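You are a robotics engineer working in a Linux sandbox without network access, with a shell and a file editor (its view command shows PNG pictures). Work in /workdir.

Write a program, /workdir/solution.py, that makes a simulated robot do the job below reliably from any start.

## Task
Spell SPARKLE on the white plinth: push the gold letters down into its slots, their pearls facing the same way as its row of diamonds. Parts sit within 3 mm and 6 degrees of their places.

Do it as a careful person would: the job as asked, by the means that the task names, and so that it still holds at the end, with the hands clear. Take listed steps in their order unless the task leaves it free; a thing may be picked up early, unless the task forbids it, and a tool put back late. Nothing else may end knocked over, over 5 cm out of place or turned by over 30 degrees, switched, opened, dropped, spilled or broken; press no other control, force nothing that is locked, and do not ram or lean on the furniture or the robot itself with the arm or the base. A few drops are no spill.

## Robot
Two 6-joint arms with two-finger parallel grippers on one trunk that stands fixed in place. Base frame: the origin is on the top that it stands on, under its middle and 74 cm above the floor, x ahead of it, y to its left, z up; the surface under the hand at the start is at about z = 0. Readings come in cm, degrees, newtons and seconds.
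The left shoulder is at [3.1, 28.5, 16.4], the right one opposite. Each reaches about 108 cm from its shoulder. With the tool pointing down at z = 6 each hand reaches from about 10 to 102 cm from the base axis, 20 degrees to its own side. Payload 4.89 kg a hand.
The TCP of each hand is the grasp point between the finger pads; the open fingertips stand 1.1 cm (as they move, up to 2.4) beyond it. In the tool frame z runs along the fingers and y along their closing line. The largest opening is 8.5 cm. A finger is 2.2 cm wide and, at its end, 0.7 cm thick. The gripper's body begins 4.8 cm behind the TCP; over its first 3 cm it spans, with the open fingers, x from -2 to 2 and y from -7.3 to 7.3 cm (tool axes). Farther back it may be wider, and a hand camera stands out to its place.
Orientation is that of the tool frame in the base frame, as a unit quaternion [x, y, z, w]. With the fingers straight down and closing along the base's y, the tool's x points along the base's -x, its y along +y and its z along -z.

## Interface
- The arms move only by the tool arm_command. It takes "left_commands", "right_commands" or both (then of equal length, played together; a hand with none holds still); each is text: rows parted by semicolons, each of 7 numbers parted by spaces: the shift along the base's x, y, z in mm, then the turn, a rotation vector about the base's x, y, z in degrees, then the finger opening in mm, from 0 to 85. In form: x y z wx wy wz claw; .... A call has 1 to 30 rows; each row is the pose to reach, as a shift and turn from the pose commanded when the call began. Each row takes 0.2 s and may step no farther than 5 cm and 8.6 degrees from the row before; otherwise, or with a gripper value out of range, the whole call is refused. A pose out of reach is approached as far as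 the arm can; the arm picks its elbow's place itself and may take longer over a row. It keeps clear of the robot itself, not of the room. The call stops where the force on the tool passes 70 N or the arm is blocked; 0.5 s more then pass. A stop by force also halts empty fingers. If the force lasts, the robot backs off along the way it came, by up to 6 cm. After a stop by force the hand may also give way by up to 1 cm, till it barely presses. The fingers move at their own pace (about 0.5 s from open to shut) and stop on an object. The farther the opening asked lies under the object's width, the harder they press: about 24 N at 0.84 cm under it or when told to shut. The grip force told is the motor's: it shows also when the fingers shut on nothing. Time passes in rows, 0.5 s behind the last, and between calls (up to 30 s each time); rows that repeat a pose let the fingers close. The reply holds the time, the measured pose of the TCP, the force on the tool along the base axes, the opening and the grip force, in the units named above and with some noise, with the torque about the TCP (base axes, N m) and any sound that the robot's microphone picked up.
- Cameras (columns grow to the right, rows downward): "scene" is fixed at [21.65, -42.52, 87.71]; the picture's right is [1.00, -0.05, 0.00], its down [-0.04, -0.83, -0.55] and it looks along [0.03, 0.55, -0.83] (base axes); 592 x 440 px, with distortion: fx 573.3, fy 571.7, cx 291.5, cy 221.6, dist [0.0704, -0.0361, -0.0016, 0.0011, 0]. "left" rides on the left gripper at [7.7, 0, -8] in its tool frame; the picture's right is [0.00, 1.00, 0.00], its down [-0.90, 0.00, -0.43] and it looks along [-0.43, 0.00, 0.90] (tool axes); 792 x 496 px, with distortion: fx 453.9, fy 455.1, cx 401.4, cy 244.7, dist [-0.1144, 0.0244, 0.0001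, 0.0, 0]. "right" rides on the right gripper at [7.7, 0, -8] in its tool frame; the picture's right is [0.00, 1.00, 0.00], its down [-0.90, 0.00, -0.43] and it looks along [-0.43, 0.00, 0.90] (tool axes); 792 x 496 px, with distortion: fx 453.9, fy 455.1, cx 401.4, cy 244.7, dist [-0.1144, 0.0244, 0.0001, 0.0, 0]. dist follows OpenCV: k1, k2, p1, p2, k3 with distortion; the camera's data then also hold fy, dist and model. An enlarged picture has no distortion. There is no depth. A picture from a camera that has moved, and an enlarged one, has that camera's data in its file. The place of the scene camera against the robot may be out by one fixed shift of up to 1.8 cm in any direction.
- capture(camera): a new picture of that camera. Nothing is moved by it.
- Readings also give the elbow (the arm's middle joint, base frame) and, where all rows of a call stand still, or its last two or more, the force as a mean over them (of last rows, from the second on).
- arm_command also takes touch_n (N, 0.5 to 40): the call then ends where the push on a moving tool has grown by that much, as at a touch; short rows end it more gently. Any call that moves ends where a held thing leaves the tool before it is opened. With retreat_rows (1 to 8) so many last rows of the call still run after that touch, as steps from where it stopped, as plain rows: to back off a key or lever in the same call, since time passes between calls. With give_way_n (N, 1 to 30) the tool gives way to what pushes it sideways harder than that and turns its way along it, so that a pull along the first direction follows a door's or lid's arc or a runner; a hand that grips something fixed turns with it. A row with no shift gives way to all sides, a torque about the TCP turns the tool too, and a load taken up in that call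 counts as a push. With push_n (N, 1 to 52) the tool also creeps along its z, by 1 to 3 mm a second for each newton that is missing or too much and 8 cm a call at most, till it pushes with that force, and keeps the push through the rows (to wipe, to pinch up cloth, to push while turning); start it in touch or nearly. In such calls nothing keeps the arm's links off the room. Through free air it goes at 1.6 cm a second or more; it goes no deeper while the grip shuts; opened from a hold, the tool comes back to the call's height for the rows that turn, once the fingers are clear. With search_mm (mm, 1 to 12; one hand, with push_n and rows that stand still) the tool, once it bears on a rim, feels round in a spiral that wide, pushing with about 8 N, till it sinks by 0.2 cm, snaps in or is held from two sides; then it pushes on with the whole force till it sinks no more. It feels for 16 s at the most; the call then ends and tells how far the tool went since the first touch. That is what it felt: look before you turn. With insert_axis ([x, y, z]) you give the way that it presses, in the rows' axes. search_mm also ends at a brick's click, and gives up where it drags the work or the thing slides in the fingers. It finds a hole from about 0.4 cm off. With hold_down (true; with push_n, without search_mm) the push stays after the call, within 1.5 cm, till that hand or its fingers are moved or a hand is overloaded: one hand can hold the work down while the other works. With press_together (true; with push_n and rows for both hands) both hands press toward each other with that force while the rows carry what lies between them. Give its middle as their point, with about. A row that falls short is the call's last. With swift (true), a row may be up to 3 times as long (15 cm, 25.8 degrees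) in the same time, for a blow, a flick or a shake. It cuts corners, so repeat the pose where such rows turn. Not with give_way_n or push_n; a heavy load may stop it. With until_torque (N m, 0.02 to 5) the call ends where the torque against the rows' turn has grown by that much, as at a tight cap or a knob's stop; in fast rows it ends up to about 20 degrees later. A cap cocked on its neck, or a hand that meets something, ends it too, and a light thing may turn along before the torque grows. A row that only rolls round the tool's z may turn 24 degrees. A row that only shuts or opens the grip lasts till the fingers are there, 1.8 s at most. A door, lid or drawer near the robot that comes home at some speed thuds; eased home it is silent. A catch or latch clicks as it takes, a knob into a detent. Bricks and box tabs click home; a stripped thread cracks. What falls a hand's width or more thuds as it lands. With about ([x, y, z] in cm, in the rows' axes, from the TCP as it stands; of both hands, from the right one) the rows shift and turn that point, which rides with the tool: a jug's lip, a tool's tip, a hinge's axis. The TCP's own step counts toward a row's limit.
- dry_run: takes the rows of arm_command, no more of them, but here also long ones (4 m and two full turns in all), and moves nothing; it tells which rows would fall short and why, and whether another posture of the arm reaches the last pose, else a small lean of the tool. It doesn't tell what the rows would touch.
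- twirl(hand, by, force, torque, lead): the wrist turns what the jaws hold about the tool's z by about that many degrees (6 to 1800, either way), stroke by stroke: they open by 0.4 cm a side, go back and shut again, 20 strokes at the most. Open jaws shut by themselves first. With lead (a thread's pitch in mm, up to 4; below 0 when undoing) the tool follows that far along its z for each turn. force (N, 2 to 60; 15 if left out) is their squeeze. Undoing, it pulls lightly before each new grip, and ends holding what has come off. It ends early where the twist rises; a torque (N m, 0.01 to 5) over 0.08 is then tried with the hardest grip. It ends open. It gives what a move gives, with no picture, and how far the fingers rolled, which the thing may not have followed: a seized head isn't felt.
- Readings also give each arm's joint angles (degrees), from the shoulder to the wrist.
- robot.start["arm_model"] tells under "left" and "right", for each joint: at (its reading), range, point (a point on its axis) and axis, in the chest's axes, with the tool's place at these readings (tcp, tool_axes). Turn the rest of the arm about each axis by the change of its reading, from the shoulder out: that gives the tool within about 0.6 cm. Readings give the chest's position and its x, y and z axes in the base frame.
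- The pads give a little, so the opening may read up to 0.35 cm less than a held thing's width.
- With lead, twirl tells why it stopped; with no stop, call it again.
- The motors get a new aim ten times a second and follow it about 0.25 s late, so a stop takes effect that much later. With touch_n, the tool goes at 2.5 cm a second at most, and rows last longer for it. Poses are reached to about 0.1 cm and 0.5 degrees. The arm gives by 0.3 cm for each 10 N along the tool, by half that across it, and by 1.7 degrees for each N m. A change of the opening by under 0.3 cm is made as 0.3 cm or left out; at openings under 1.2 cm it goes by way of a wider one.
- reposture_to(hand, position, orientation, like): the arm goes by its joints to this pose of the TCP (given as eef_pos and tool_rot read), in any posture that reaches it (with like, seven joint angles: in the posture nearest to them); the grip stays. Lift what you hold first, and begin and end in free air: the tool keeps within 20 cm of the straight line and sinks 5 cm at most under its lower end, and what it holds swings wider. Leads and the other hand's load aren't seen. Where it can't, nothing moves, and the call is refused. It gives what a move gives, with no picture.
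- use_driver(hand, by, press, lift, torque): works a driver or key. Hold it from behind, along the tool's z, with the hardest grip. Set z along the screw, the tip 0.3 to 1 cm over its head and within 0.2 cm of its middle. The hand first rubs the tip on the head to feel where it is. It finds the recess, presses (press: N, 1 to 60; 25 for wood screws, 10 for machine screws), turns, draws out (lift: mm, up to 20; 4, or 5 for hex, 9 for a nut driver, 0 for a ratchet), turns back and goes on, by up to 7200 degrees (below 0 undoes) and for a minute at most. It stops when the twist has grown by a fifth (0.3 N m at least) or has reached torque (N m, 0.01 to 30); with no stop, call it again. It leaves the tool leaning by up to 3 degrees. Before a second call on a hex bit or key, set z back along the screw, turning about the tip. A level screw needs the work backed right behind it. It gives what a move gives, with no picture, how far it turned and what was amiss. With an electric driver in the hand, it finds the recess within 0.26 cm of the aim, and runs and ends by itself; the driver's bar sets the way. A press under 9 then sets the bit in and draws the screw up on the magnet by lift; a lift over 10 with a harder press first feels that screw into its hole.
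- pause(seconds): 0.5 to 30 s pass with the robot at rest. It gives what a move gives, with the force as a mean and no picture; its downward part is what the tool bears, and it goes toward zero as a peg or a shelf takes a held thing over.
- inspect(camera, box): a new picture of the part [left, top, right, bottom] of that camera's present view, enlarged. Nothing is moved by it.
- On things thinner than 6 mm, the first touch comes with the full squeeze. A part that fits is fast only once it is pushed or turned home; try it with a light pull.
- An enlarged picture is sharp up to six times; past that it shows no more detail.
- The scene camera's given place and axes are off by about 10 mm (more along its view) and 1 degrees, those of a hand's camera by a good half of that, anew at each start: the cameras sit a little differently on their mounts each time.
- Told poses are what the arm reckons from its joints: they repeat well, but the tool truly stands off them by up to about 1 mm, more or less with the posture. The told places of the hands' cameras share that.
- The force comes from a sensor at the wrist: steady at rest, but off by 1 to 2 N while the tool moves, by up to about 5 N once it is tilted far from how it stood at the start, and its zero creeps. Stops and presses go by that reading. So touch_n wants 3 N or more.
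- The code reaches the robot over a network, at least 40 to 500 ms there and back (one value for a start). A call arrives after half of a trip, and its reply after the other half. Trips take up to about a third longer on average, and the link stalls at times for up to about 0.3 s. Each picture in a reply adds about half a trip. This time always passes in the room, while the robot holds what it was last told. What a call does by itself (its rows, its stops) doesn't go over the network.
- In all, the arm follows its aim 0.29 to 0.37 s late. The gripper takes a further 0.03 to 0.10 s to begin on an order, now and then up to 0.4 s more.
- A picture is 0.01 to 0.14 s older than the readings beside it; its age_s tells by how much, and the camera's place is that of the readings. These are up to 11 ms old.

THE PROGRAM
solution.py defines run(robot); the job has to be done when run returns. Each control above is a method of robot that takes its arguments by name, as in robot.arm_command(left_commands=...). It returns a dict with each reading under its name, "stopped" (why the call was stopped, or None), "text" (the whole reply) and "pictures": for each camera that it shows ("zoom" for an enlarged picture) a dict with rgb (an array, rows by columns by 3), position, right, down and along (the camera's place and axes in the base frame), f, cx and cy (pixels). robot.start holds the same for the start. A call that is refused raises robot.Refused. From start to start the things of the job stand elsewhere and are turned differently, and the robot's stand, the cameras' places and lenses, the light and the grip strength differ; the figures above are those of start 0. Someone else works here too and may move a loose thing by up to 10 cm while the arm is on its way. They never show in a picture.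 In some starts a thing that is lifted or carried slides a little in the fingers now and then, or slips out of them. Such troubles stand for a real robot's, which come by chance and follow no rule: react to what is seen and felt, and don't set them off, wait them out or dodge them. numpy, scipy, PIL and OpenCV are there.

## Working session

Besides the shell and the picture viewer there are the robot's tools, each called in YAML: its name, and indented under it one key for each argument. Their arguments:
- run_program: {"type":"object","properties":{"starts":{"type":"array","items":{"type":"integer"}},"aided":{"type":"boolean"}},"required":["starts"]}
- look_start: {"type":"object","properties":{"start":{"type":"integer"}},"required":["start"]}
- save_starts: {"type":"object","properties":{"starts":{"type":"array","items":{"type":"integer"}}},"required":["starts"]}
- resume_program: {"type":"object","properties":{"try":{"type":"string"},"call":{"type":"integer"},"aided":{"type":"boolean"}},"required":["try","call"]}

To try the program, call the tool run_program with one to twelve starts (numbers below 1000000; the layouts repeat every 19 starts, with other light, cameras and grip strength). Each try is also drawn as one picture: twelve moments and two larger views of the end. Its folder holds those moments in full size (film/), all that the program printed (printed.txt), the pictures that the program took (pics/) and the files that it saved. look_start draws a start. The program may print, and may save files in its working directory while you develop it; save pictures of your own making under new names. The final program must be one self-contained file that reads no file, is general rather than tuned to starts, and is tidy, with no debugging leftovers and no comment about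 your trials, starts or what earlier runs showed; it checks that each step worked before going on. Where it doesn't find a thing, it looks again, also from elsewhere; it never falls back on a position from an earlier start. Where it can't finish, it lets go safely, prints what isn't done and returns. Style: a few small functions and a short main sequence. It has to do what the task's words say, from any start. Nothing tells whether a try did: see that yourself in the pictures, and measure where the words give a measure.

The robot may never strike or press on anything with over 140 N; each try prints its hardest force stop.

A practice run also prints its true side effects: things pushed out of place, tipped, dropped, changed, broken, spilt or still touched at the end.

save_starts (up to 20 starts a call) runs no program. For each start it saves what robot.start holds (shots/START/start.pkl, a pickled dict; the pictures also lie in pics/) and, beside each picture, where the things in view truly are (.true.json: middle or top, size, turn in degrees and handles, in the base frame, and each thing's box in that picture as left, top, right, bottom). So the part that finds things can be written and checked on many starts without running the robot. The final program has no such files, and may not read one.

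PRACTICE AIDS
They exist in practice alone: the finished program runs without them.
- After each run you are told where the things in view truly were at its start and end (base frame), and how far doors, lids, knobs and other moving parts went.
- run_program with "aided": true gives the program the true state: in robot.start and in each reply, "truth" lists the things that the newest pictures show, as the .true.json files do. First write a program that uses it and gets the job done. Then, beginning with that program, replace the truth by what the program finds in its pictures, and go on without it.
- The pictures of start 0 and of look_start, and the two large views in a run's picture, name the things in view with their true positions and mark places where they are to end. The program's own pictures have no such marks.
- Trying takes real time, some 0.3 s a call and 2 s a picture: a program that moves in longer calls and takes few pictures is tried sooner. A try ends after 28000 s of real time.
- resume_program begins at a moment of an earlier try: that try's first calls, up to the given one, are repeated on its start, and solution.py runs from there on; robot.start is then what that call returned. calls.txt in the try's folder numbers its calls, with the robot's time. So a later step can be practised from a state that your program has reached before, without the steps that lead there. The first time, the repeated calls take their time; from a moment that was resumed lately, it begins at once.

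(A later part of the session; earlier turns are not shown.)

```bash
cd /workdir; cat src/h_letters.py src/i_grips.py
```

```text
# ---------------------------------------------------------------- finding the letters

ATTITUDES = Rotation.random(3000, random_state=0).as_matrix()


def blocks(things):
    return [box_of(name, frame) for name, frame in things.items() if name not in STROKES]


def gold_at(views, points, things, unseen=0):
    """How surely each point is gold in all the views that show it."""
    total, count = np.zeros((2, len(points)))
    for view in views:
        pixels = view.pixels(points)
        seen = (sample(view.free, pixels) > 0) & ~hidden(view.eye, points, blocks(things))
        total, count = total + seen * sample(view.gold, pixels), count + seen
    return np.where(count > 1, 1 - (count - total) / np.sqrt(count + 1e-9), unseen)


def unexplained(points, things, margin):
    """Whether points lie clear of all known letters."""
    gaps = [letter_gap(name, place(inverse(frame), points)) for name, frame in things.items() if name in STROKES]
    return np.min(gaps + [np.full(len(points), np.inf)], 0) > margin


def fresh_gold(views, points, things):
    """Whether points lie clear of the known letters and show as gold beside them in two views or more."""
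    count = 0
    for view in views:
        known = sum((silhouette(view, name, things[name]) for name in things.keys() & STROKES.keys()), 0 * view.free)
        count += sample(view.gold * (cv2.dilate(known, disc(3)) == 0), view.pixels(points)) > .5
    return (count > 1) & unexplained(points, things, 1.3)


def settle(core, rotations, centres, pull):
    """One step of many poses of a set of points, each point drawn by the pull where it is."""
    arms = core @ np.swapaxes(rotations, 1, 2)
    pulls = pull(arms + centres[:, None])
    torque = np.cross(core, pulls @ rotations).sum(1)
    twist = torque @ inverse(dot(core, core).sum() * np.eye(3) - core.T @ core)
    return rotations @ turn(np.degrees(1.6 * twist)), centres + 1.6 * pulls.mean(1), dot(pulls, pulls).mean(1)


def guess_letters(views, spot, things):
    """Letters and poses that fill the gold round a spot, best first."""
    step = .25
    grid = np.stack(np.meshgrid(*[np.arange(-28, 29) * step] * 3, indexing="ij"), -1) + spot
    points = grid.reshape(-1, 3)
    solid = ((gold_at(views, points, things) > .6) & (points[:, 2] > 0)).reshape(grid.shape[:3])
    body = grid[solid & (length(grid - spot) < 6)]
    body = body[unexplained(body, things, .6)]
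    if len(body) < 100:
        return []
    depth = step * (ndimage.distance_transform_edt(~solid) - ndimage.distance_transform_edt(solid)) + .45
    slope = unit(np.stack(np.gradient(ndimage.gaussian_filter(depth, 1)), -1))
    pulls = (-np.clip(depth, 0, 1.5)[..., None] * slope).reshape(-1, 3)

    def pull(at):
        return pulls[np.clip(((at - points[0]) / step + .5).astype(int), 0, 56) @ [57 * 57, 57, 1]]

    body = body[np.linspace(0, len(body) - 1, 120).astype(int)]
    near = cdist(body, body) < np.linspace(3, 7, 6).repeat(20).reshape(6, 20).T.reshape(-1, 1)
    seeds, guesses = near @ body / near.sum(1)[:, None], []
    for letter in STROKES:
        middle = letter_core(letter).mean(0)
        rotations, centres = ATTITUDES, np.resize(seeds, (len(ATTITUDES), 3))
        for rounds, keep in ((4, 500), (8, 60), (20, 60)):
            for _ in range(rounds):
                rotations, centres, strain = settle(letter_core(letter) - middle, rotations, centres, pull)
            cover = np.exp(-2 * letter_gap(letter, (body - centres[:, None]) @ rotations + middle)).mean(1)
            scores = cover * np.exp(-6 * strain)
            best = np.argsort(-scores)[:keep]
            rotations, centres, scores = rotations[best], centres[best], scores[best]
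        for k, frame in enumerate(pose(centres, rotations) @ pose(-middle)):
            if k == 0 or (dot(rotations[:k], rotations[k]).sum(1) < 2.9).all():
                guesses.append((scores[k], letter, frame))
    return sorted(guesses, key=lambda guess: -guess[0])


def pearl_evidence(views, letter, frame, boxes):
    """Above 0 if the views show pearls on the letter's front and none on its back."""
    evidence = 0
    for view in views:
        facing = unit(view.eye - frame[:3, 3]) @ frame[:3, 1]
        lines = [upright(spaced(a, b, .07), .55 * np.sign(facing)) for a, b in segments(letter)]
        points = place(frame, np.vstack([line[line[:, 2] > .8] for line in lines]))
        light, seen = np.log(sample(view.light, view.pixels(points)) + 10), view.sees(points, boxes)
        if abs(facing) > .3 and seen.sum() > 30:
            ripple = np.median(np.abs(ndimage.gaussian_filter1d(light, 1) - ndimage.gaussian_filter1d(light, 4))[seen])
            evidence -= facing * np.clip(np.log(ripple / .013 + 1e-9), -1.5, 1.5)
    return evidence


def rate(views, letter, frame, things):
    """Fit a letter; gives a score from its edges and from the gold that it explains, the share of edges and the pose."""
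    boxes = boxes_but(things)
    frame, share, _ = fit(views, letter, frame, (.5, .3, .15, .1), FREE, boxes)
    area = 0
    for view in views:
        mask = silhouette(view, letter, frame) * view.free
        for name in things.keys() & STROKES.keys():
            mask[silhouette(view, name, things[name]) > 0] = 0
        area += (mask * (2 * view.gold - 1)).sum() / view.scale(frame[:3, 3])**2 / len(views)
    return share + area / 25 + .05 * np.tanh(pearl_evidence(views, letter, frame, boxes)), share, letter, frame


def laid_flat(frame):
    """The nearest pose in which a letter lies on its face or its back on the table."""
    back = np.copysign(1, frame[2, 1]) * Z
    up = unit(np.cross(frame[:3, 0], back) + frame[:3, 2] * (X + Y))
    return pose([*place(frame, [2.4 * Z])[0, :2], .68], np.array([np.cross(back, up), back, up]).T) @ pose(-2.4 * Z)


def recognise(views, spot, things, former):
    """The likeliest letter at a spot, its pose and whether it is beyond doubt; None if there is none.

    A letter that was also the former verdict needs less of a lead over the other letters."""
    guesses = [guess[1:] for guess in guess_letters(views, spot, things)[:6]]
    guesses += [(letter, laid_flat(frame)) for letter, frame in guesses if abs(frame[2, 1]) > .6]
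    rated = [rate(views, letter, frame, things) for letter, frame in guesses]
    if not rated:
        return None
    frame = max(rated, key=lambda item: item[0])[3]
    rated += [rate(views, letter, start, things) for letter in STROKES for start in (frame, frame @ ABOUT_FACE)]
    rated.sort(key=lambda item: -item[0])
    score, share, letter, frame = rated[0]
    rival = max(points - .03 * (name != letter == former) for points, _, name, at in rated
                if name != letter or letter in WORD and mismatch(at, frame)[1] > 30)
    alone = unexplained(place(frame, letter_core(letter)), all_but(things, letter), .2)
    return (letter, frame, share > .75 and score > rival + .05) if alone.mean() > .7 else None


def examine(cell, spot, views):
    """Take close views of a spot, adding to those at hand, until its letter is known; False if that fails."""
    letter, normal = None, 0 * Y
    for _ in range(7):
        around = spot + 3.5 * np.vstack([np.eye(3), -X, -Y])
        near = [view for view in views if length(view.eye - spot) < 43 and view.sees(around).sum() > 3][-4:]
        if len(near) > 2:
            found = recognise(near, spot, cell.things, letter)
            if found is None:
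                return False
            letter, frame, sure = found
            if sure:
                cell.things[letter] = frame
                return True
            normal = frame[:3, 1]
        taken = np.reshape([unit(view.eye - spot) for view in near], (-1, 3))

        def dislike(sides):
            height = np.abs(sides[:, 2] - (.75 - .3 * length(normal[:2]) if near else 1))
            return 3 * height + 3 * np.maximum(sides @ taken.T - .6, 0).sum(1) - 2 * np.abs(sides @ normal)

        views += filter(None, [look(cell, cell.free_hands(), spot, 25, dislike)])
    return False


def find_letters(cell, views):
    """Forget the loose letters that the views do not show, and examine the gold that no letter explains."""
    for letter in cell.things.keys() & STROKES.keys() - set(seated(cell)):
        if (gold_at(views, place(cell.things[letter], letter_core(letter)), cell.things, unseen=1) > .3).mean() < .6:
            del cell.things[letter]
    points = np.vstack([TABLE[16:-10, 12:-12].reshape(-1, 3) + z * Z for z in np.arange(.7, 8, 1.4)])
    points, close_views = points[gold_at(views, points, cell.things) > .5], deque(maxlen=10)
    for _ in range(14):
        rest = points[fresh_gold(views, points, cell.things)]
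        crowds = KDTree(rest).query_ball_point(rest, 3, return_length=True)
        if crowds.max(initial=0) < 10 or cell.things.keys() | {held[0] for held in cell.held.values()} >= STROKES.keys():
            break
        spot = rest[length(rest - rest[crowds.argmax()]) < 3].mean(0)
        if not examine(cell, spot, close_views):
            points = points[length(points - spot) > 4]


def survey(cell):
    """Look over the whole table and note where everything is."""
    first = cell.dice.uniform(0, 180) if cell.mount else 0
    views = [look(cell, cell.free_hands(), np.array([32, y, 0]), 48, towards(bearing(azimuth, 72)))
             for k, y in enumerate((-20, 0, 22, 44, 62)) for azimuth in (first + 180 * k, first + 180 * (k + 1))]
    views = list(filter(None, views))
    guess = match_block(plan_view(views, "plinth"), "plinth")[1]
    (relocate_plinth if len(cell.mount) == len(HANDS) else move_plinth)(cell, guess)
    for hand in HANDS:
        if hand not in cell.mount:
            calibrate(cell, hand)
    for view in views:
        view.camera, view.plinth = view.told @ cell.mount[view.hand], cell.things["plinth"]
    find_stands(cell, views)
    if not cell.front_known:
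        find_front(cell)
    find_letters(cell, views)
    cell.unsure = False


# ---------------------------------------------------------------- choosing grips
# A grip is the tool's pose in the letter's frame, with the width between the pads.

HANDOVER_COST, EASY = 1.0, 2.3
OPEN_TABLE = np.array([42, 15, 0])
LEANS = [(0, 1.1, 0), (0, .5, .12), (20, .7, .2), (35, .3, .3), (50, 0, .45)]  # lean, place of the pads' corner, cost


def face_grips(letter):
    """Grips on a letter's front and back, from any side, each with its width and a cost."""
    strokes, tip = upright(np.vstack([spaced(a, b, .3) for a, b in segments(letter)])), fingertip(1.2)
    bar = upright(spaced(np.array([-2.2, .2]), np.array([2.2, .2]), .3))
    for angle, x, z in product(range(0, 360, 15), np.arange(-2.1, 2.2, .7), np.arange(.5, 5.6, .7)):
        grip = pose((x, -.1, z), turn(angle * Y)) @ pose(-tip * Z)
        points, foot = place(inverse(grip), strokes)[:, ::2], place(inverse(grip), bar)[:, ::2]
        held = points[(np.abs(points - [0, tip - 1.8]) < [.95, 1.65]).all(1)]
        if len(held) > 3 and min(points[:, 1].min() - .5, foot[:, 1].min() - 1.4) > -4.2:
            on_bar = (np.abs(foot - [0, tip - 1.9]) < [1.5, 2.3]).all(1).any()
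            middle = held.mean(0)
            cost = .9 / np.sqrt(len(held)) + .2 / length(held.std(0)) + .15 * abs(middle[0]) + .05 * abs(middle[1] - 1)
            yield grip, 1.2 + .15 * on_bar, cost + .2 * on_bar - .3


def edge_grips(letter):
    """Grips on two opposite edges of a letter, from its front or its back."""
    rim = np.vstack([border(outline, .25) for outline, _ in prisms(letter)])
    points, normals = upright(rim[letter_gap(letter, upright(rim[:, 0] + .2 * rim[:, 1])) > .12]).swapaxes(0, 1)
    flat = ((normals @ normals.T > .999) & (cdist(points, points) < .7)).sum(1) > 2
    apart = points[:, None] - points
    square = np.minimum(dot(unit(apart), normals[:, None]), -dot(unit(apart), normals))
    for i, j in np.argwhere((square > .985) & (length(apart) > .8) & (length(apart) < 7.25)):
        width, across, middle = length(apart[i, j]), unit(apart[i, j]), (points[i] + points[j]) / 2
        cost = 0 if abs(width - 4.4) < .02 and middle[2] < .5 else .15 if flat[i] and flat[j] else .45
        cost += 12 * (1 - square[i, j]) + .03 * length(middle - 2.5 * Z) + .3 * (width > 6.5)
        for side, depth, (lean, aside, extra) in product((Y, -Y), (.45, .25), LEANS):
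            corner = pose(middle, np.array([np.cross(across, side), across, side]).T) @ pose((aside, 0, depth), turn(-lean * Y))
            grip = corner @ pose((-1.1, 0, -fingertip(width)))
            if thing_gap(letter, np.eye(4), hands_at(grip, [width + .15, width + PLAY])).min() > 0:
                yield grip, width, cost + extra + .45 - depth


@cache
def grips_of(letter):
    """Arrays of grips, widths and costs: the best of each group of like grips, both ways round."""
    best = {}
    for grip, width, cost in sorted([*face_grips(letter), *edge_grips(letter)], key=lambda item: item[2]):
        group = np.r_[grip[:3, 3] * [.8, 5, .8], 8 * grip[:3, 2], 2 * np.abs(grip[:3, 1]), width]
        best.setdefault(tuple(np.round(group)), (grip, width, cost))
    grips, widths, costs = map(np.array, zip(*best.values()))
    return np.concatenate([grips, grips @ ABOUT_FACE]), np.tile(widths, 2), np.tile(costs, 2)


def on_faces(grips):
    return np.abs(grips[..., 1, 1]) > .9


def lifted(frame, tools, gripper):
    """Tool poses raised until both the gripper and its letter, now at that frame, are clear of the clutter."""
    rise = CLUTTER + 1 - (place(frame, LETTER_BALLS[:, :3])[:, 2] - LETTER_BALLS[:, 3]).min()
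    return raised(pose(rise * Z) @ tools, gripper)


def reach_costs(cell, hand, letter, frame, grips, widths):
    """How awkward it is to take a letter from a pose, or to leave it there, with each grip."""
    costs, tools = np.full(len(grips), np.inf), frame @ grips
    some = np.flatnonzero((tools[:, 2, 2] < -.3) & np.isfinite(joints_for(hand, tools)[:, 0]))
    if not len(some):
        return costs
    tools, wide, shut = tools[some], hands_at(np.eye(4), widths[some] + PLAY), hands_at(np.eye(4), widths[some])
    others = all_but(cell.things, letter)
    empty = np.array([tools, backed(tools, 2), backed(tools, 4.5), backed(tools), raised(backed(tools), wide)])
    loaded = np.array([tools, pose(3 * Z) @ tools, lifted(frame, tools, shut)])
    gap = np.minimum(things_gap(others | {letter: frame}, moved_balls(empty, wide)).min(0),
                     things_gap(others, moved_balls(loaded, shut)).min(0))
    joints = joints_for(hand, np.concatenate([empty[[4, 3, 0]], loaded[1:]]))
    keep = (gap > .1) & (room_gap(moved_balls(tools, shut), 0) > .12) & (np.abs(np.diff(joints, axis=0)).max((0, 2)) < 45)
    keep &= drum_gap(hand, joints[..., 0].min(0), [frame, *map(cell.slot, seated(cell))]) > 0
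    some, gap, joints, wide = some[keep], gap[keep], joints[:, keep], wide[keep]
    if len(some):
        room = np.array([clearance(hand, posture, wide, floor) for posture, floor in zip(joints, (CLUTTER, -9, -9, -9, CLUTTER - 1))])
        limits = np.minimum(joints - JOINT_LOW, JOINT_HIGH - joints).min((0, 2))
        penalty = 1.5 * np.maximum(.55 - gap, 0) + .5 * np.maximum(2 - room[1:4].min(0), 0) + np.maximum(.3 - limits / 40, 0)
        penalty += 3 * np.maximum(-drum_gap(hand, joints[..., 0].min(0), letter_poses(cell)), 0)
        costs[some] = np.where(room.min(0) > 0, penalty + .4 * (1 + tools[keep, 2, 2]) + .05 * effort(HOME[hand], joints[0]), np.inf)
    return costs


def insert_costs(cell, hand, letter, grips, widths):
    costs, some = np.full(len(grips), np.inf), on_faces(grips) & (grips[:, 2, 2] < -.65)
    costs[some] = reach_costs(cell, hand, letter, cell.slot(letter), grips[some], widths[some]) + 1 + grips[some, 2, 2]
    return costs


def onward_costs(cell, hand, letter, grips, widths):
    """The cost of getting from each of a hand's grips into the slot, by way of the other hand if need be."""
    theirs, their_widths, costs = grips_of(letter)
    back_again = np.where(on_faces(theirs), 2 * HANDOVER_COST, np.inf)
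    costs = costs + HANDOVER_COST + np.minimum(insert_costs(cell, OTHER[hand], letter, theirs, their_widths), back_again)
    best = np.minimum(insert_costs(cell, hand, letter, grips, widths), 6 * HANDOVER_COST)
    mine, order = hands_at(grips, widths + PLAY / 2), np.argsort(costs)
    for k in np.r_[order[:50], order[50::7]]:
        some = best > costs[k]
        if some.any():
            gap = ball_gap(mine[some], hands_at(theirs[k], [their_widths[k] + PLAY / 2])[0])
            best[some] = np.minimum(best[some], np.where(gap > .6, costs[k] + .4 * np.maximum(1.3 - gap, 0), np.inf))
    return best


def plan_pick(cell, letter):
    """The cost, the hand, the grip and its width for the best way to pick up a letter."""
    frame, (grips, widths, costs) = cell.things[letter], grips_of(letter)
    rising = [moved_balls(pose(rise * Z) @ frame, np.insert(letter_core(letter), 3, .3, axis=1)) for rise in (.8, 1.6, 3, 5)]
    covered = things_gap(all_but(cell.things, letter), np.vstack(rising)) < 0
    plans = [(np.inf, None, None, None)]
    for hand in HANDS:
        total = shuffled(cell, costs + reach_costs(cell, hand, letter, frame, grips, widths)) + 2 * covered
        some = np.argsort(total)[:min(200, np.isfinite(total).sum())]
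        if len(some):
            total = total[some] + onward_costs(cell, hand, letter, grips[some], widths[some])
            plans.append((total.min(), hand, grips[some[total.argmin()]], widths[some[total.argmin()]]))
    return min(plans, key=lambda plan: plan[0])


def random_drags(cell, hand, letter):
    """Ways to draw a letter along by its top that take it off its neighbours, each as a cost, tool poses and joints."""
    fingers, others = hand_balls(PLAY / 2), all_but(cell.things, letter)
    body = moved_balls(cell.things[letter], np.insert(letter_core(letter), 3, .3, axis=1))
    top = body[np.argmax(3 * body[:, 2] - length(body - body.mean(0))), :3] + STROKE * Z
    tools = pose(0 * X, ATTITUDES[ATTITUDES[:, 2, 2] < -.75])
    balls = moved_balls(tools, fingers)
    tools[:, :3, 3] = top + fingers[0, 3] * Z - balls[np.arange(len(tools)), balls[..., 2].argmin(1), :3]
    pulls = bearing(cell.dice.uniform(0, 360, len(tools)), 0) * cell.dice.uniform(4, 18, (len(tools), 1))
    shifts = pose(np.linspace(0 * pulls, pulls, 9))
    paths = np.array([raised(tools, fingers), *(shifts @ tools), raised(shifts[-1] @ tools, fingers)])
    joints, swept = usable_joints(cell, hand, paths), moved_balls(shifts, body)
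    gaps = np.min([things_gap(others, swept), ball_gap(swept, np.vstack([POST, *FOOT.values()]))], 0)
    costs = .1 * length(top + pulls - OPEN_TABLE) - np.minimum(gaps[-1], 8) - gaps[1:].min(0).clip(max=2) + 6 * tools[:, 2, 2]
    good = (gaps.min(0) > min(gaps[0, 0] - .05, .8)) & (gaps[-1] > gaps[0]) & (np.abs(np.diff(joints, axis=0)).max((0, 2)) < 45)
    return zip(shuffled(cell, costs[good]), paths.swapaxes(0, 1)[good], joints.swapaxes(0, 1)[good])


def plan_drag(cell, hand, letter):
    """The cost, the hand and its first and last pose for the best way to draw a letter into the open."""
    fingers, others, plans = hand_balls(PLAY / 2), all_but(cell.things, letter), [(np.inf, hand, None, None)]
    drags = [way for _ in range(30) for way in random_drags(cell, hand, letter)]
    for cost, path, joints in sorted(drags, key=lambda way: way[0]):
        room = clearance(hand, joints, fingers, -9).min()
        if room > .5 and things_gap(others, moved_balls(path, fingers)).min() > .3:
            moved = others | {letter: path[-2] @ inverse(path[1]) @ cell.things[letter]}
            after = plan_pick(replace(cell, things=moved), letter)[0]
            plans.append((min(after, 9) + .2 * cost + .5 * max(2.5 - room, 0), hand, path[1], path[-2]))
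        if len(plans) > 12:
            break
    return min(plans, key=lambda plan: plan[0])


def find_meeting(cell, giver, grip, width):
    """A pose of the held letter at which the other hand can take it with this grip, or None."""
    taker, hold = OTHER[giver], cell.held[giver][1]
    frames = pose(cell.dice.uniform((30, -10, 17), (52, 35, 27), (4 * len(ATTITUDES), 3)), np.tile(ATTITUDES, (4, 1, 1)))
    mine = usable_joints(cell, giver, frames @ np.array([hold, backed(hold)])[:, None])
    theirs = usable_joints(cell, taker, frames @ np.array([grip, backed(grip)])[:, None])
    costs = .3 * effort(cell.joints(giver), mine).mean(0) + .3 * effort(HOME[taker], theirs).mean(0) + .03 * frames[:, 2, 3]
    costs += 2 * np.maximum(frames[:, 2] @ hold[:, 2], frames[:, 2] @ grip[:, 2])
    some = np.argsort(costs)[:min(150, np.isfinite(costs).sum())]
    for k in some:
        if np.abs(np.diff(mine[:, k], axis=0)).max() < 30 and np.abs(np.diff(theirs[:, k], axis=0)).max() < 30:
            gaps = [clearance(giver, mine[:, k], gripper_balls(cell, giver), others=link_balls(taker, theirs[0, k])),
                    clearance(taker, theirs[:, k], hand_balls(round(width + PLAY, 1)), others=link_balls(giver, mine[0, k]))]
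            if np.min(gaps) > 1.5:
                return frames[k]
    return None


def plan_handover(cell, giver):
    """The other hand's grip on the held letter, its width, and where the letter is to be for that."""
    (letter, hold), opening = cell.held[giver], cell.opening(giver)
    grips, widths, costs = (part[on_faces(grips_of(letter)[0])] for part in grips_of(letter))
    mine = np.vstack([*hands_at(hold, [opening]), *hands_at(np.array([backed(hold, back) for back in (0, 2, 4)]), [opening + PLAY] * 3)])
    gap = np.min([ball_gap(hands_at(backed(grips, back), widths + play), mine)
                  for back, play in ((0, 0), (0, PLAY), (2, PLAY), (4, PLAY))], 0)
    grips, widths, costs, gap = (part[gap > .3] for part in (grips, widths, costs, gap))
    if len(grips):
        costs = costs + onward_costs(cell, OTHER[giver], letter, grips, widths) + .6 * np.maximum(1 - gap, 0)
    for k in np.argsort(shuffled(cell, costs))[:12]:
        frame = find_meeting(cell, giver, grips[k], widths[k])
        if frame is not None:
            return grips[k], widths[k], frame
    raise Trouble(f"the hands cannot pass {letter}")
```

```bash
cd /workdir; cat src/j_do.py; cat dev/x_debug.py
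```

```text
# ---------------------------------------------------------------- the steps

IN_HAND, FLAT_IN_HAND = (1, .3, 1, 3, 10, 3), (1, .3, 1, 1e-4, 10, 1e-4)
MOST_STEPS, MOST_SETBACKS = 150, 20


def measure_hold(cell, hand, views):
    """Note how a letter lies in the fingers. It may have slid or turned, but only a clear sight proves a big change."""
    (letter, grip), tool, spread, best = cell.held[hand], cell.tool(hand), IN_HAND, None
    if on_faces(grip) and cell.opening(hand) < 1.3:
        righting = turn(np.degrees(np.cross(grip[:3, 1], np.sign(grip[1, 1]) * Y)))
        grip, spread = pose(grip[:3, 3], righting @ grip[:3, :3]), FLAT_IN_HAND
    for angle, aside, out in product((0, -20, 20), (0, -1.5, 1.5), (0, 1.2, 2.4, -1.2)):
        start = tool @ pose((aside, 0, 1.5 + out), turn(angle * Y)) @ pose(-1.5 * Z) @ inverse(grip)
        found = fit(views, letter, start, (.8, .5, .3, .15, .1, .1), spread, boxes_but(cell.things), tool[:3, :3])
        if best is None or found.share > max(best.share + .15, .8) and found.matched > best.matched:
            best = found
        if best.share > .8:
            break
    if best.share < .55:
        raise Trouble(f"{letter} is not seen in the {hand} hand")
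    cell.held[hand] = letter, inverse(best.frame) @ tool


def close_on(cell, hand, letter, width):
    set_claw(cell, hand, 0)
    if abs(cell.opening(hand) - width) > .45:
        cell.unsure = True
        raise Trouble(f"the {hand} hand did not get a proper grip on {letter}")


def claim(cell, hand, letter):
    """A last look at a letter that is about to be moved: its pose, now no longer among the things."""
    frame = cell.things.pop(letter)
    view = take_view(cell, hand, frame[:3, 3])
    seen, share, _ = fit([view], letter, frame, (.5, .3, .15, .1), (.3, .3, 1e-4, 1e-4, 1e-4, 3), boxes_but(cell.things))
    if share < .4 or mismatch(seen, frame)[0] > .5:
        cell.unsure = True
        raise Trouble(f"{letter} is not where it was")
    return seen


def pick(cell, letter, hand, grip, width):
    frame, cell.claw[hand] = cell.things[letter], min(width + PLAY, 8.5)
    tool, gripper = frame @ grip, gripper_balls(cell, hand)
    travel(cell, hand, raised(backed(tool), gripper), then=[tool, lifted(frame, tool, gripper)])
    feel(cell, hand, backed(tool))
    frame = claim(cell, hand, letter)
    slide(cell, hand, backed(frame @ grip))
    feel(cell, hand, frame @ grip)
    close_on(cell, hand, letter, width)
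    cell.held[hand] = letter, inverse(frame) @ cell.tool(hand)
    feel(cell, hand, pose(2 * Z) @ cell.tool(hand), 15)
    withdraw(cell, hand)
    if not on_faces(grip):
        measure_hold(cell, hand, [take_view(cell, hand, cell.tool(hand)[:3, 3])])


def drag(cell, letter):
    """Draw a letter into the open under the fingertips, if there is a way to."""
    cost, hand, start, end = min((plan_drag(cell, hand, letter) for hand in HANDS), key=lambda plan: plan[0])
    if cost < np.inf:
        cell.claw[hand] = PLAY / 2
        travel(cell, hand, raised(start, gripper_balls(cell, hand)), then=[start, end])
        claim(cell, hand, letter)
        feel(cell, hand, pose(Z) @ start)
        if not slide(cell, hand, pose(-.7 * Z) @ start, .15, touch_n=4):
            slide(cell, hand, end @ inverse(start) @ cell.tool(hand), .4, push_n=4)
        slide(cell, hand, raised(cell.tool(hand), gripper_balls(cell, hand)))


def loose_letters(cell):
    return [letter for letter in WORD if letter in cell.things and letter not in seated(cell)]


def bars_arm(cell, letter):
    """Whether a letter, once seated, keeps the left arm from swinging out to the table's left."""
    return drum_gap("left", PANS[0], [cell.slot(letter)]) < 0


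def left_behind(cell):
    """The loose letters that a barred left arm could not get."""
    return [letter for letter in loose_letters(cell) if cell.things[letter][1, 3] > 28]


def fetch(cell):
    """Pick up the first letter that is easy to get, or else the least hard one. Those that will bar the arm go last."""
    plans, left = {}, left_behind(cell)
    ready = [letter for letter in loose_letters(cell) if letter in left or not (left and bars_arm(cell, letter))]
    delay = {letter: 10 * bars_arm(cell, letter) for letter in ready}
    for letter in sorted(delay, key=delay.get):
        cost, *plan = plan_pick(cell, letter)
        plans[letter] = cost + delay[letter] - min(delay.values()), *plan
        if plans[letter][0] < EASY:
            break
    letter = min(plans, key=lambda letter: plans[letter][0])
    if plans[letter][0] < np.inf:
        return pick(cell, letter, *plans[letter][1:])
    cell.unsure = True
    drag(cell, cell.dice.choice(list(plans)))
    raise Trouble("no letter lay within the fingers' reach")


def look_at_face(cell, hand, frame, height, slant):
    """A view of the front or the back of a letter at this pose, past the other arm, or None."""
    front, back = (towards(side * frame[:3, 1] + slant * Z) for side in (-1, 1))
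    return look(cell, [hand], place(frame, [height * Z])[0], 28, lambda sides: 1.5 * np.minimum(front(sides), back(sides)), shoo=False)


def hand_over(cell, giver):
    taker, (letter, hold) = OTHER[giver], cell.held[giver]
    grip, width, frame = plan_handover(cell, giver)
    travel(cell, giver, frame @ hold)
    views = [look_at_face(cell, taker, frame, 2.4, 0)] if on_faces(hold) else []
    cell.claw[taker] = width + PLAY
    travel(cell, taker, backed(frame @ grip), shoo=False)
    measure_hold(cell, giver, [*filter(None, views), *(take_view(cell, hand, frame[:3, 3]) for hand in HANDS)])
    distance, angle = mismatch(cell.load(giver), frame)
    if distance > .6 or angle > 7:
        raise Trouble(f"{letter} has shifted in the {giver} hand")
    frame = cell.load(giver)
    slide(cell, taker, backed(frame @ grip))
    feel(cell, taker, frame @ grip)
    close_on(cell, taker, letter, width)
    cell.held = {taker: (letter, inverse(frame) @ cell.tool(taker))}
    withdraw(cell, giver)


def sight_slot(cell, hand, watched):
    """Measure the plinth and, if the other camera watches, the held letter in the same pictures. So the arms' errors drop out."""
    letter, frame, known = cell.held[hand][0], cell.load(hand), cell.things["plinth"]
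    views = [take_view(cell, camera, frame[:3, 3]) for camera in [OTHER[hand]] * watched + [hand]]
    plinth = fit_plinth(cell, views[0], [known])
    if plinth is None:
        cell.unsure = True
        raise Trouble("the plinth is not where it was")
    if watched:
        boxes = boxes_but(cell.things, "plinth") + [box_of(letter, frame)]
        own = max((fit(views[1:], "plinth", start, (.5, .3, .15, .1), (.3, .3, 1e-4, 1e-4, 1e-4, .3), boxes)
                   for start in (known, plinth)), key=lambda found: found.matched)
        if own.share > .4:
            views[0].camera, plinth = own.frame @ inverse(plinth) @ views[0].camera, own.frame
        else:
            del views[1]
    move_plinth(cell, plinth)
    if watched:
        measure_hold(cell, hand, views)


def over_slot(cell, hand, height):
    letter, grip = cell.held[hand]
    return pose(height * Z) @ cell.slot(letter) @ grip


def insertable(cell, hand):
    letter, grip = cell.held[hand]
    return np.isfinite(insert_costs(cell, hand, letter, grip[None], np.array([cell.opening(hand)]))[0])


def hover(cell, hand, slot):
    tool = slot @ cell.held[hand][1]
    travel(cell, hand, raised(tool, gripper_balls(cell, hand)), then=[tool])


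def watch(cell, hand, slot):
    """Hold the letter above a slot and aim the other camera at its front or back; False if there is no room for that."""
    with suppress(NoWay):
        hover(cell, hand, slot)
        return bool(look_at_face(cell, OTHER[hand], slot, 5, .7))
    return False


def insert(cell, hand):
    letter = cell.held[hand][0]
    watched = watch(cell, hand, cell.slot(letter))
    if not watched:
        others = sorted((cell.slot(name) for name in WORD[::2] if name != letter), key=lambda slot: length(slot[:3, 3] - OPEN_TABLE))
        if any(watch(cell, hand, slot) for slot in others):
            sight_slot(cell, hand, True)
        hover(cell, hand, cell.slot(letter))
    sight_slot(cell, hand, watched)
    if not insertable(cell, hand):
        raise Trouble(f"{letter} has turned in the {hand} hand")
    slide(cell, hand, raised(over_slot(cell, hand, 0), gripper_balls(cell, hand)))
    feel(cell, hand, over_slot(cell, hand, 2.2))
    for way in (0 * Y, 0 * Y, Y, -Y, X, -X):
        sight_slot(cell, hand, watched)
        aside = pose(cell.slot(letter)[:3, :3] @ way * .2)
        feel(cell, hand, aside @ over_slot(cell, hand, 1.8))
        slide(cell, hand, aside @ over_slot(cell, hand, -.6), .15, touch_n=8)
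        sight_slot(cell, hand, watched)
        height = (cell.load(hand) - cell.slot(letter))[2, 3]
        if height < .5:
            cell.things[letter], cell.held, cell.setbacks = cell.slot(letter), {}, 0
            return withdraw(cell, hand)
        slide(cell, hand, pose((2.2 - height) * Z) @ cell.tool(hand), .5)
    raise Trouble(f"{letter} does not go into its slot")


def put_down(cell, hand):
    """Lower the held letter onto a free part of the table and let go."""
    spots = cell.dice.uniform((35, -10, 3), (55, 22, 3), (200, 3))
    spot = spots[np.minimum(things_gap(cell.things, np.insert(spots, 3, 0, axis=1)[:, None]), 12).argmax()]
    tool = pose(spot, np.diag([-1, 1, -1]))
    travel(cell, hand, raised(tool, gripper_balls(cell, hand)))
    slide(cell, hand, pose(-2 * Z) @ tool, .3, touch_n=4)
    cell.held, cell.unsure, cell.setbacks = {}, True, cell.setbacks + 1
    withdraw(cell, hand)


def side_views(cell, target, distance):
    """Views of a part of the plinth from its front and its back, their cameras placed by the plinth itself."""
    plinth = cell.things["plinth"]
    views = [look(cell, HANDS, target + 2 * Z, distance, towards(side * plinth[:3, 1] + Z)) for side in (-1, 1)]
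    for view in filter(None, views):
        seen = fit_plinth(cell, view, [plinth])
        if seen is not None:
            view.camera = plinth @ inverse(seen) @ view.camera
            yield view


def in_slot(cell, letter, views):
    slot = cell.slot(letter)
    if not views:
        return False
    frame, share, _ = fit(views, letter, slot, (.3, .15, .1), IN_HAND, boxes_but(cell.things, letter), slot[:3, :3])
    distance, angle = mismatch(frame, slot)
    return share > .5 and distance < .3 and angle < 6


def check_word(cell):
    """Look at the plinth from both sides, and closer at a doubtful letter, to see that all stand in their slots."""
    views = list(side_views(cell, cell.things["plinth"][:3, 3], 38))
    if not views:
        cell.unsure = True
        raise Trouble("the plinth is not where it was")
    for letter in WORD:
        if in_slot(cell, letter, views) or in_slot(cell, letter, list(side_views(cell, cell.slot(letter)[:3, 3], 28))):
            cell.things[letter] = cell.slot(letter)
        else:
            cell.things, cell.unsure = all_but(cell.things, letter), True
    if cell.unsure:
        raise Trouble("not every letter stands in its slot")


def clear_hands(cell):
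    """Take each hand out of the clutter and away from the other one."""
    for hand in cell.free_hands() + list(cell.held):
        gripper, other = (moved_balls(cell.tool(h), gripper_balls(cell, h)) for h in (hand, OTHER[hand]))
        if room_gap(gripper, CLUTTER) < 0 or ball_gap(gripper, other) < 1:
            withdraw(cell, hand)


def advance(cell, stuck):
    """Take the next step; True once the word stands complete."""
    clear_hands(cell)
    holder = next(iter(cell.held), None)
    if holder and (stuck or bars_arm(cell, cell.held[holder][0]) and left_behind(cell)):
        put_down(cell, holder)
    elif cell.unsure:
        survey(cell)
    elif holder:
        (insert if insertable(cell, holder) else hand_over)(cell, holder)
    elif loose_letters(cell):
        fetch(cell)
    else:
        check_word(cell)
        return True
    return False


def leave(cell):
    clear_hands(cell)
    for hand in list(cell.held):
        put_down(cell, hand)
    for hand in HANDS:
        make_way(cell, hand)


def run(robot):
    cell, done, steps_in_hand = Cell(robot, robot.start), False, 0
    for _ in range(MOST_STEPS):
        try:
            done = advance(cell, stuck=steps_in_hand > 7)
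        except (Trouble, robot.Refused, ValueError) as trouble:
            print("Setback:", trouble)
            cell.setbacks, steps_in_hand = cell.setbacks + 1, steps_in_hand + 1
        steps_in_hand = steps_in_hand + 1 if cell.held else 0
        if done or cell.setbacks > MOST_SETBACKS:
            break
    try:
        leave(cell)
    except (Trouble, robot.Refused) as trouble:
        print("Could not park the arms:", trouble)
    print(f"{WORD} stands complete." if done else f"Not done: {[letter for letter in WORD if letter not in seated(cell)]}")


# ================================================================ DEBUG
import pickle,time,traceback
LOG=[];TRUTH={};CALLS=[0];DEPTH=[0];STACK=[]
def _short(t): return t['name'][5].upper() if t['name'].startswith('gold') else ('plinth' if 'plinth' in t['name'] else 'stand %d'%(t['centre'][1]>15))
class Spy:
    def __init__(s,r): s.r=r; s.start=r.start; s.t=0
    def __getattr__(s,n):
        def f(**k):
            CALLS[0]+=1
            try: out=getattr(s.r,n)(**k)
            except s.r.Refused as e: say('REFUSED',e,k); raise
            s.t=out.get('t',s.t)
            if n=='arm_command':
                s.last=out
                if out['stopped']: say('STOP',out['stopped'],[np.round(out[h+'_contact_force'],1).tolist() for h in HANDS])
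            for t in out.get('truth',[]): TRUTH[_short(t)]=t
            return out
        return f if n!='Refused' else s.r.Refused
OUT=open('trace.txt','w')
_print=print
def print(*a,**k):
    _print(*a,file=OUT,flush=True)
    if str(a[0]).startswith(('Not','SPARKLE','Trace','Could')): _print(*a)
def say(*a): print('%4d %6.1f'%(CALLS[0],ROBOT.t),' '*DEPTH[0],*a,flush=True)
def show(v):
    if isinstance(v,np.ndarray) and v.shape==(4,4): return 'P(%s r%s)'%(np.round(v[:3,3],2).tolist(),np.round(Rotation.from_matrix(v[:3,:3]).as_rotvec(degrees=True),1).tolist())
    if isinstance(v,np.ndarray): return str(np.round(v,2).tolist()) if v.size<8 else 'arr'
    if isinstance(v,(float,np.floating)): return '%.2f'%v
    if isinstance(v,(tuple,list)): return '('+' '.join(show(x) for x in v)+')' if len(v)<8 and not any(isinstance(x,View) for x in v) else '[%d]'%len(v)
    if isinstance(v,(Cell,View,dict,deque)) or callable(v): return '.'
    return str(v)
def state(c): return dict(now={k:v for k,v in c.now.items() if k not in('pictures','truth')},claw=dict(c.claw),things=dict(c.things),held=dict(c.held),mount=dict(c.mount),front_known=c.front_known,unsure=c.unsure,setbacks=c.setbacks)
def trace(name,enter=True,after=None):
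    f=globals()[name]
    def g(*a,**k):
        if enter: say('>',name,*[show(x) for x in a if not isinstance(x,Cell)])
        if enter and a and isinstance(a[0],Cell): LOG.append(('state',CALLS[0],name,state(a[0]),[x for x in a[1:] if isinstance(x,(str,float,np.ndarray))]))
        DEPTH[0]+=1; STACK.append(name); t0=time.process_time()
        try: out=f(*a,**k)
        finally: DEPTH[0]-=1; STACK.pop()
        if after: after(a,out,time.process_time()-t0)
        return out
    globals()[name]=g
def res(name): return lambda a,out,dt: say('=',name,show(out),'cpu %.1f'%dt)
def versus(name,frame):
    c=box_of(name,frame)[0]; out='%s at %s yaw %.1f tilt %.0f'%(name,np.round(c[:3,3],2).tolist(),heading(frame),np.degrees(np.arccos(np.clip(frame[2,2],-1,1))))
    t=TRUTH.get(name)
    return out+(' | true %s %s %s'%(t['centre'],t['yaw'],t['tilt']) if t else '')
def _view(a,v,dt):
    d={k:getattr(v,k) for k in ('hand','lens','bend','told','camera','robot','distance','plinth')}; d['png']=cv2.imencode('.png',v.rgb)[1]
    LOG.append(('view',CALLS[0],tuple(STACK),d,state(a[0]),dict(TRUTH)))
def _things(a,o,dt):
    for n,f in a[0].things.items(): say('  ',versus(n,f))
def _held(a,o,dt): say('  held',versus(a[0].held[a[1]][0],a[0].load(a[1])),'grip',show(a[0].held[a[1]][1]),'open',a[0].opening(a[1]))
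def _fit(a,o,dt):
    if STACK[-1:] and STACK[-1] in('pick','drag','measure_hold','sight_slot','check_word','find_stands','fit_plinth'): say('  fit',a[1],'share %.2f moved %.2f %.1f'%(o[1],*mismatch(o[0],a[2])))
def _play(a,o,dt):
    if not o and not a[0].now['stopped']: say('SHORT',show(a[2][-1]),a[0].now['text'])
def _run(robot,_run=run):
    global ROBOT
    ROBOT=Spy(robot)
    for n in ('drag','pick','hand_over','insert','put_down','fetch','calibrate','find_front','relocate_plinth','check_word','leave','sight_slot','find_stands'): trace(n)
    trace('survey',after=_things); trace('examine',after=res('examine')); trace('take_view',False,_view); trace('measure_hold',after=_held)
    trace('fit',False,_fit); trace('play',False,_play); trace('fit_plinth',False)
    trace('close_on',False,lambda a,o,dt:say('  closed',a[0].opening(a[1]),'want',show(a[3])))
    trace('solve_mount',False,lambda a,o,dt:say('  mount',show(o)))
    trace('plan_pick',False,lambda a,o,dt:say('  plan',a[1],show(o),'cpu %.1f'%dt))
    for n in ('recognise','diamond_evidence','plan_handover')+EXTRA: trace(n,False,res(n))
    try: _run(ROBOT)
    except Exception: print(traceback.format_exc())
    say('END cpu %.0f'%time.process_time())
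    pickle.dump(LOG,open('log.pkl','wb'))
EXTRA=()
run=_run
```

```bash
cd /workdir; grep -n "Setback" runs/025_start319/trace.txt; awk '$1>=200 && $1<=345' runs/025_start319/trace.txt | cut -c1-190 | grep -v "fit stand" | head -150
```

```text
326:Setback: no letter lay within the fingers' reach
448:Setback: the plinth is not where it was
481:Setback: the plinth is not where it was
 201  444.4       fit plinth share 0.97 moved 0.08 0.1
 201  444.4      fit plinth share 0.76 moved 0.01 0.0
 201  444.4      fit plinth share 0.76 moved 0.03 0.0
 201  444.4    > measure_hold right [2]
 201  444.4       fit E share 0.93 moved 0.04 0.0
 201  444.4      held E at [35.16, 25.58, 5.24] yaw -9.2 tilt 0 grip P([-0.12, -0.14, 5.34] r[0.0, -149.8, -0.0]) open 1.2
 203  448.5  > fetch
 203  448.5     plan A (inf None None None) cpu 0.5
 203  448.5   > drag A
 203  448.5      plan A (2.21 left P([0.0, 1.95, -0.07] r[54.3, -54.3, 77.6]) 4.40) cpu 0.7
 203  448.5      plan A (2.22 left P([0.0, 1.95, -0.07] r[54.3, -54.3, 77.6]) 4.40) cpu 0.3
 203  448.5      plan A (4.39 left P([0.18, 1.34, 2.39] r[-20.5, -116.4, 116.4]) 7.17) cpu 0.2
 203  448.5      plan A (4.77 left P([0.18, 1.34, 2.39] r[89.0, -15.7, -15.7]) 7.17) cpu 0.2
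 203  448.5      plan A (2.29 left P([0.0, 1.95, -0.07] r[54.3, -54.3, 77.6]) 4.40) cpu 0.3
 206  462.0      fit A share 0.93 moved 0.06 0.2
 208  468.6     STOP stopped in row 9 (left hand): the force on the tool changed by as much as was asked; the commanded pose now lies on the row's line, as far along as the tool got [[-0.6, 
 209  474.5    SHORT P([32.68, 35.91, 3.83] r[-124.9, -79.9, 19.2]) t: 474.5
 210  476.6  > survey
 231  513.7   > relocate_plinth P([20.2, 28.0, 2.8] r[0.0, 0.0, 171.0])
 234  520.7       fit plinth share 0.96 moved 0.02 0.1
 234  520.7       fit plinth share 0.85 moved 0.29 0.0
 234  520.7       fit plinth share 0.96 moved 0.27 0.0
 234  520.7       fit plinth share 0.76 moved 0.33 0.0
 234  520.7       fit plinth share 0.75 moved 0.27 0.1
 234  520.7       fit plinth share 0.67 moved 0.32 0.0
 234  520.7   > find_stands [10]
 234  520.7   > examine [27.17, 37.0, 2.07] .
 242  541.8    = recognise (A P([28.0, 39.04, 0.69] r[88.2, -20.0, -20.6]) True) cpu 1.8
 242  541.8   = examine True cpu 2.1
 242  541.8     plinth at [20.33, 27.94, 1.4] yaw -9.0 tilt 0
 242  541.8     S at [31.38, -10.27, 4.47] yaw -90.1 tilt 0
 242  541.8     P at [22.33, 4.11, 0.69] yaw 165.0 tilt 89
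 242  541.8     T at [22.6, 47.06, 4.48] yaw -90.8 tilt 1
 242  541.8     R at [20.33, 27.94, 5.2] yaw -9.0 tilt 0
 242  541.8     K at [25.27, 27.16, 5.2] yaw -9.0 tilt 0
 242  541.8     L at [30.2, 26.38, 5.2] yaw -9.0 tilt 0
 242  541.8     E at [35.14, 25.6, 5.2] yaw -9.0 tilt 0
 242  541.8     stand 1 at [26.95, 51.51, 1.0] yaw 0.6 tilt 0
 242  541.8     stand 2 at [27.1, -7.49, 1.0] yaw 89.6 tilt 0
 242  541.8     A at [26.95, 36.88, 0.7] yaw -25.9 tilt 90
 242  541.8  > fetch
 242  541.8     plan A (2.44 left P([0.0, 1.95, -0.07] r[54.3, 54.3, -77.6]) 4.40) cpu 0.2
 242  541.8   > pick A left P([0.0, 1.95, -0.07] r[54.3, 54.3, -77.6]) 4.40
 245  548.4      fit A share 0.91 moved 0.13 0.1
 248  555.2      closed 4.4 want 4.40
 251  558.8    > measure_hold left [1]
 251  558.8       fit A share 0.67 moved 0.24 1.2
 251  558.8       fit A share 0.47 moved 1.41 16.2
 251  558.8       fit A share 0.40 moved 4.46 21.4
 251  558.8       fit A share 0.53 moved 1.35 10.8
 251  558.8       fit A share 0.59 moved 1.95 19.1
 251  558.8       fit A share 0.67 moved 1.80 1.2
 251  558.8       fit A share 0.48 moved 4.63 18.9
 251  558.8       fit A share 0.32 moved 0.58 8.0
 251  558.8       fit A share 0.31 moved 3.57 20.1
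 251  558.8       fit A share 0.38 moved 5.03 28.2
 251  558.8       fit A share 0.15 moved 2.51 4.2
 251  558.8       fit A share 0.67 moved 2.06 1.2
 251  558.8       fit A share 0.37 moved 0.48 15.3
 251  558.8       fit A share 0.68 moved 1.41 19.5
 251  558.8       fit A share 0.26 moved 1.07 7.9
 251  558.8       fit A share 0.54 moved 1.59 26.4
 251  558.8       fit A share 0.33 moved 1.84 19.9
 251  558.8       fit A share 0.67 moved 2.06 19.5
 251  558.8       fit A share 0.67 moved 3.00 19.5
 251  558.8       fit A share 0.35 moved 2.29 6.0
 251  558.8       fit A share 0.38 moved 1.48 23.7
 251  558.8       fit A share 0.29 moved 3.73 16.6
 251  558.8       fit A share 0.25 moved 2.87 12.2
 251  558.8       fit A share 0.35 moved 1.76 9.6
 251  558.8       fit A share 0.70 moved 0.49 5.8
 251  558.8       fit A share 0.67 moved 1.49 5.8
 251  558.8       fit A share 0.25 moved 0.94 13.3
 251  558.8       fit A share 0.46 moved 4.42 13.9
 251  558.8       fit A share 0.54 moved 0.57 9.9
 251  558.8       fit A share 0.73 moved 2.25 6.8
 251  558.8       fit A share 0.71 moved 3.20 6.4
 251  558.8       fit A share 0.56 moved 1.04 3.7
 251  558.8       fit A share 0.40 moved 3.79 15.7
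 251  558.8       fit A share 0.24 moved 0.75 12.4
 251  558.8       fit A share 0.06 moved 1.17 9.0
 251  558.8       fit A share 0.67 moved 1.50 5.9
 251  558.8      held A at [27.07, 36.57, 10.98] yaw -27.1 tilt 90 grip P([-0.13, 1.93, -0.23] r[53.7, 55.0, -78.0]) open 4.4
 251  558.8  > hand_over left
 251  558.8   = plan_handover (P([-0.0, -0.1, 5.01] r[0.0, 180.0, 0.0]) 1.20 P([44.97, 5.78, 17.9] r[50.7, 23.4, 9.4])) cpu 0.6
 255  568.4   > measure_hold left [2]
 255  568.4      fit A share 0.88 moved 0.06 0.5
 255  568.4     held A at [45.98, 4.03, 19.28] yaw 18.5 tilt 56 grip P([-0.12, 1.98, -0.26] r[53.9, 55.1, -78.4]) open 4.4
 258  574.8     closed 1.2 want 1.20
 260  578.6  > insert right
 265  599.6   > sight_slot right True
 267  599.6       fit plinth share 0.89 moved 0.20 0.1
 267  599.6      fit plinth share 0.86 moved 0.06 0.0
 267  599.6      fit plinth share 0.85 moved 0.14 0.1
 267  599.6    > measure_hold right [2]
 267  599.6       fit A share 0.93 moved 0.25 1.3
 267  599.6      held A at [15.27, 28.77, 13.67] yaw -8.8 tilt 1 grip P([0.1, -0.14, 5.21] r[0.0, 178.7, 0.0]) open 1.2
 269  604.4   > sight_slot right True
 271  604.4       fit plinth share 0.88 moved 0.13 0.1
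 271  604.4      fit plinth share 0.81 moved 0.01 0.0
 271  604.4      fit plinth share 0.81 moved 0.12 0.1
 271  604.4    > measure_hold right [2]
 271  604.4       fit A share 0.87 moved 0.07 1.1
 271  604.4      held A at [15.4, 28.67, 7.43] yaw -8.9 tilt 1 grip P([0.13, -0.13, 5.22] r[0.0, 179.9, -0.0]) open 1.2
 273  609.4    STOP stopped in row 16 (right hand): the force on the tool changed by as much as was asked; the commanded pose now lies on the row's line, as far along as the tool got [[-1.1,
 273  609.4   > sight_slot right True
 275  609.4       fit plinth share 0.86 moved 0.12 0.1
 275  609.4      fit plinth share 0.83 moved 0.02 0.0
 275  609.4      fit plinth share 0.84 moved 0.12 0.1
 275  609.4    > measure_hold right [2]
 275  609.4       fit A share 0.87 moved 0.04 1.2
 275  609.4      held A at [15.41, 28.7, 5.22] yaw -9.0 tilt 1 grip P([0.21, -0.11, 5.24] r[-0.0, -179.0, 0.0]) open 1.2
 277  613.6  > fetch
 277  613.6     plan S (2.12 right P([1.01, -0.1, 5.71] r[-0.0, -135.0, -0.0]) 1.20) cpu 1.6
 277  613.6   > pick S right P([1.01, -0.1, 5.71] r[-0.0, -135.0, -0.0]) 1.20
 280  621.7      fit S share 0.92 moved 0.21 0.1
 283  627.8      closed 1.2 want 1.20
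 285  631.2  > insert right
 288  638.3   > sight_slot right True
 290  638.3       fit plinth share 0.85 moved 0.17 0.0
 290  638.3      fit plinth share 0.71 moved 0.02 0.0
 290  638.3      fit plinth share 0.68 moved 0.13 0.0
 290  638.3    > measure_hold right [2]
 290  638.3       fit S share 0.95 moved 0.05 0.4
 290  638.3      held S at [5.58, 30.27, 13.81] yaw -9.1 tilt 0 grip P([1.05, -0.13, 5.65] r[0.0, -134.8, 0.0]) open 1.2
 292  643.0   > sight_slot right True
 294  643.0       fit plinth share 0.79 moved 0.13 0.0
 294  643.0      fit plinth share 0.67 moved 0.06 0.0
 294  643.0      fit plinth share 0.67 moved 0.09 0.0
 294  643.0    > measure_hold right [2]
 294  643.0       fit S share 0.95 moved 0.09 0.2
 294  643.0      held S at [5.67, 30.16, 7.43] yaw -9.1 tilt 0 grip P([0.99, -0.12, 5.62] r[0.0, -134.5, -0.0]) open 1.2
 296  648.1    STOP stopped in row 16 (right hand): the force on the tool changed by as much as was asked; the commanded pose now lies on the row's line, as far along as the tool got [[-0.4,
 296  648.1   > sight_slot right True
 298  648.1       fit plinth share 0.75 moved 0.10 0.0
 299  650.3  > survey
 324  704.6   > relocate_plinth P([20.2, 28.0, 2.8] r[0.0, 0.0, 171.0])
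 326  708.0       fit plinth share 0.90 moved 0.02 0.1
 326  708.0       fit plinth share 0.90 moved 0.63 0.2
 326  708.0       fit plinth share 0.68 moved 0.44 0.0
 326  708.0       fit plinth share 0.70 moved 0.64 0.1
 326  708.0       fit plinth share 0.49 moved 0.53 0.1
 326  708.0       fit plinth share 0.50 moved 0.34 0.1
 326  708.0   > find_stands [10]
 326  708.0     plinth at [20.43, 27.86, 1.4] yaw -9.2 tilt 0
 326  708.0     P at [22.33, 4.11, 0.69] yaw 165.0 tilt 89
 326  708.0     T at [22.6, 47.06, 4.48] yaw -90.8 tilt 1
 326  708.0     R at [20.43, 27.86, 5.2] yaw -9.2 tilt 0
 326  708.0     K at [25.36, 27.06, 5.2] yaw -9.2 tilt 0
 326  708.0     L at [30.3, 26.27, 5.2] yaw -9.2 tilt 0
```

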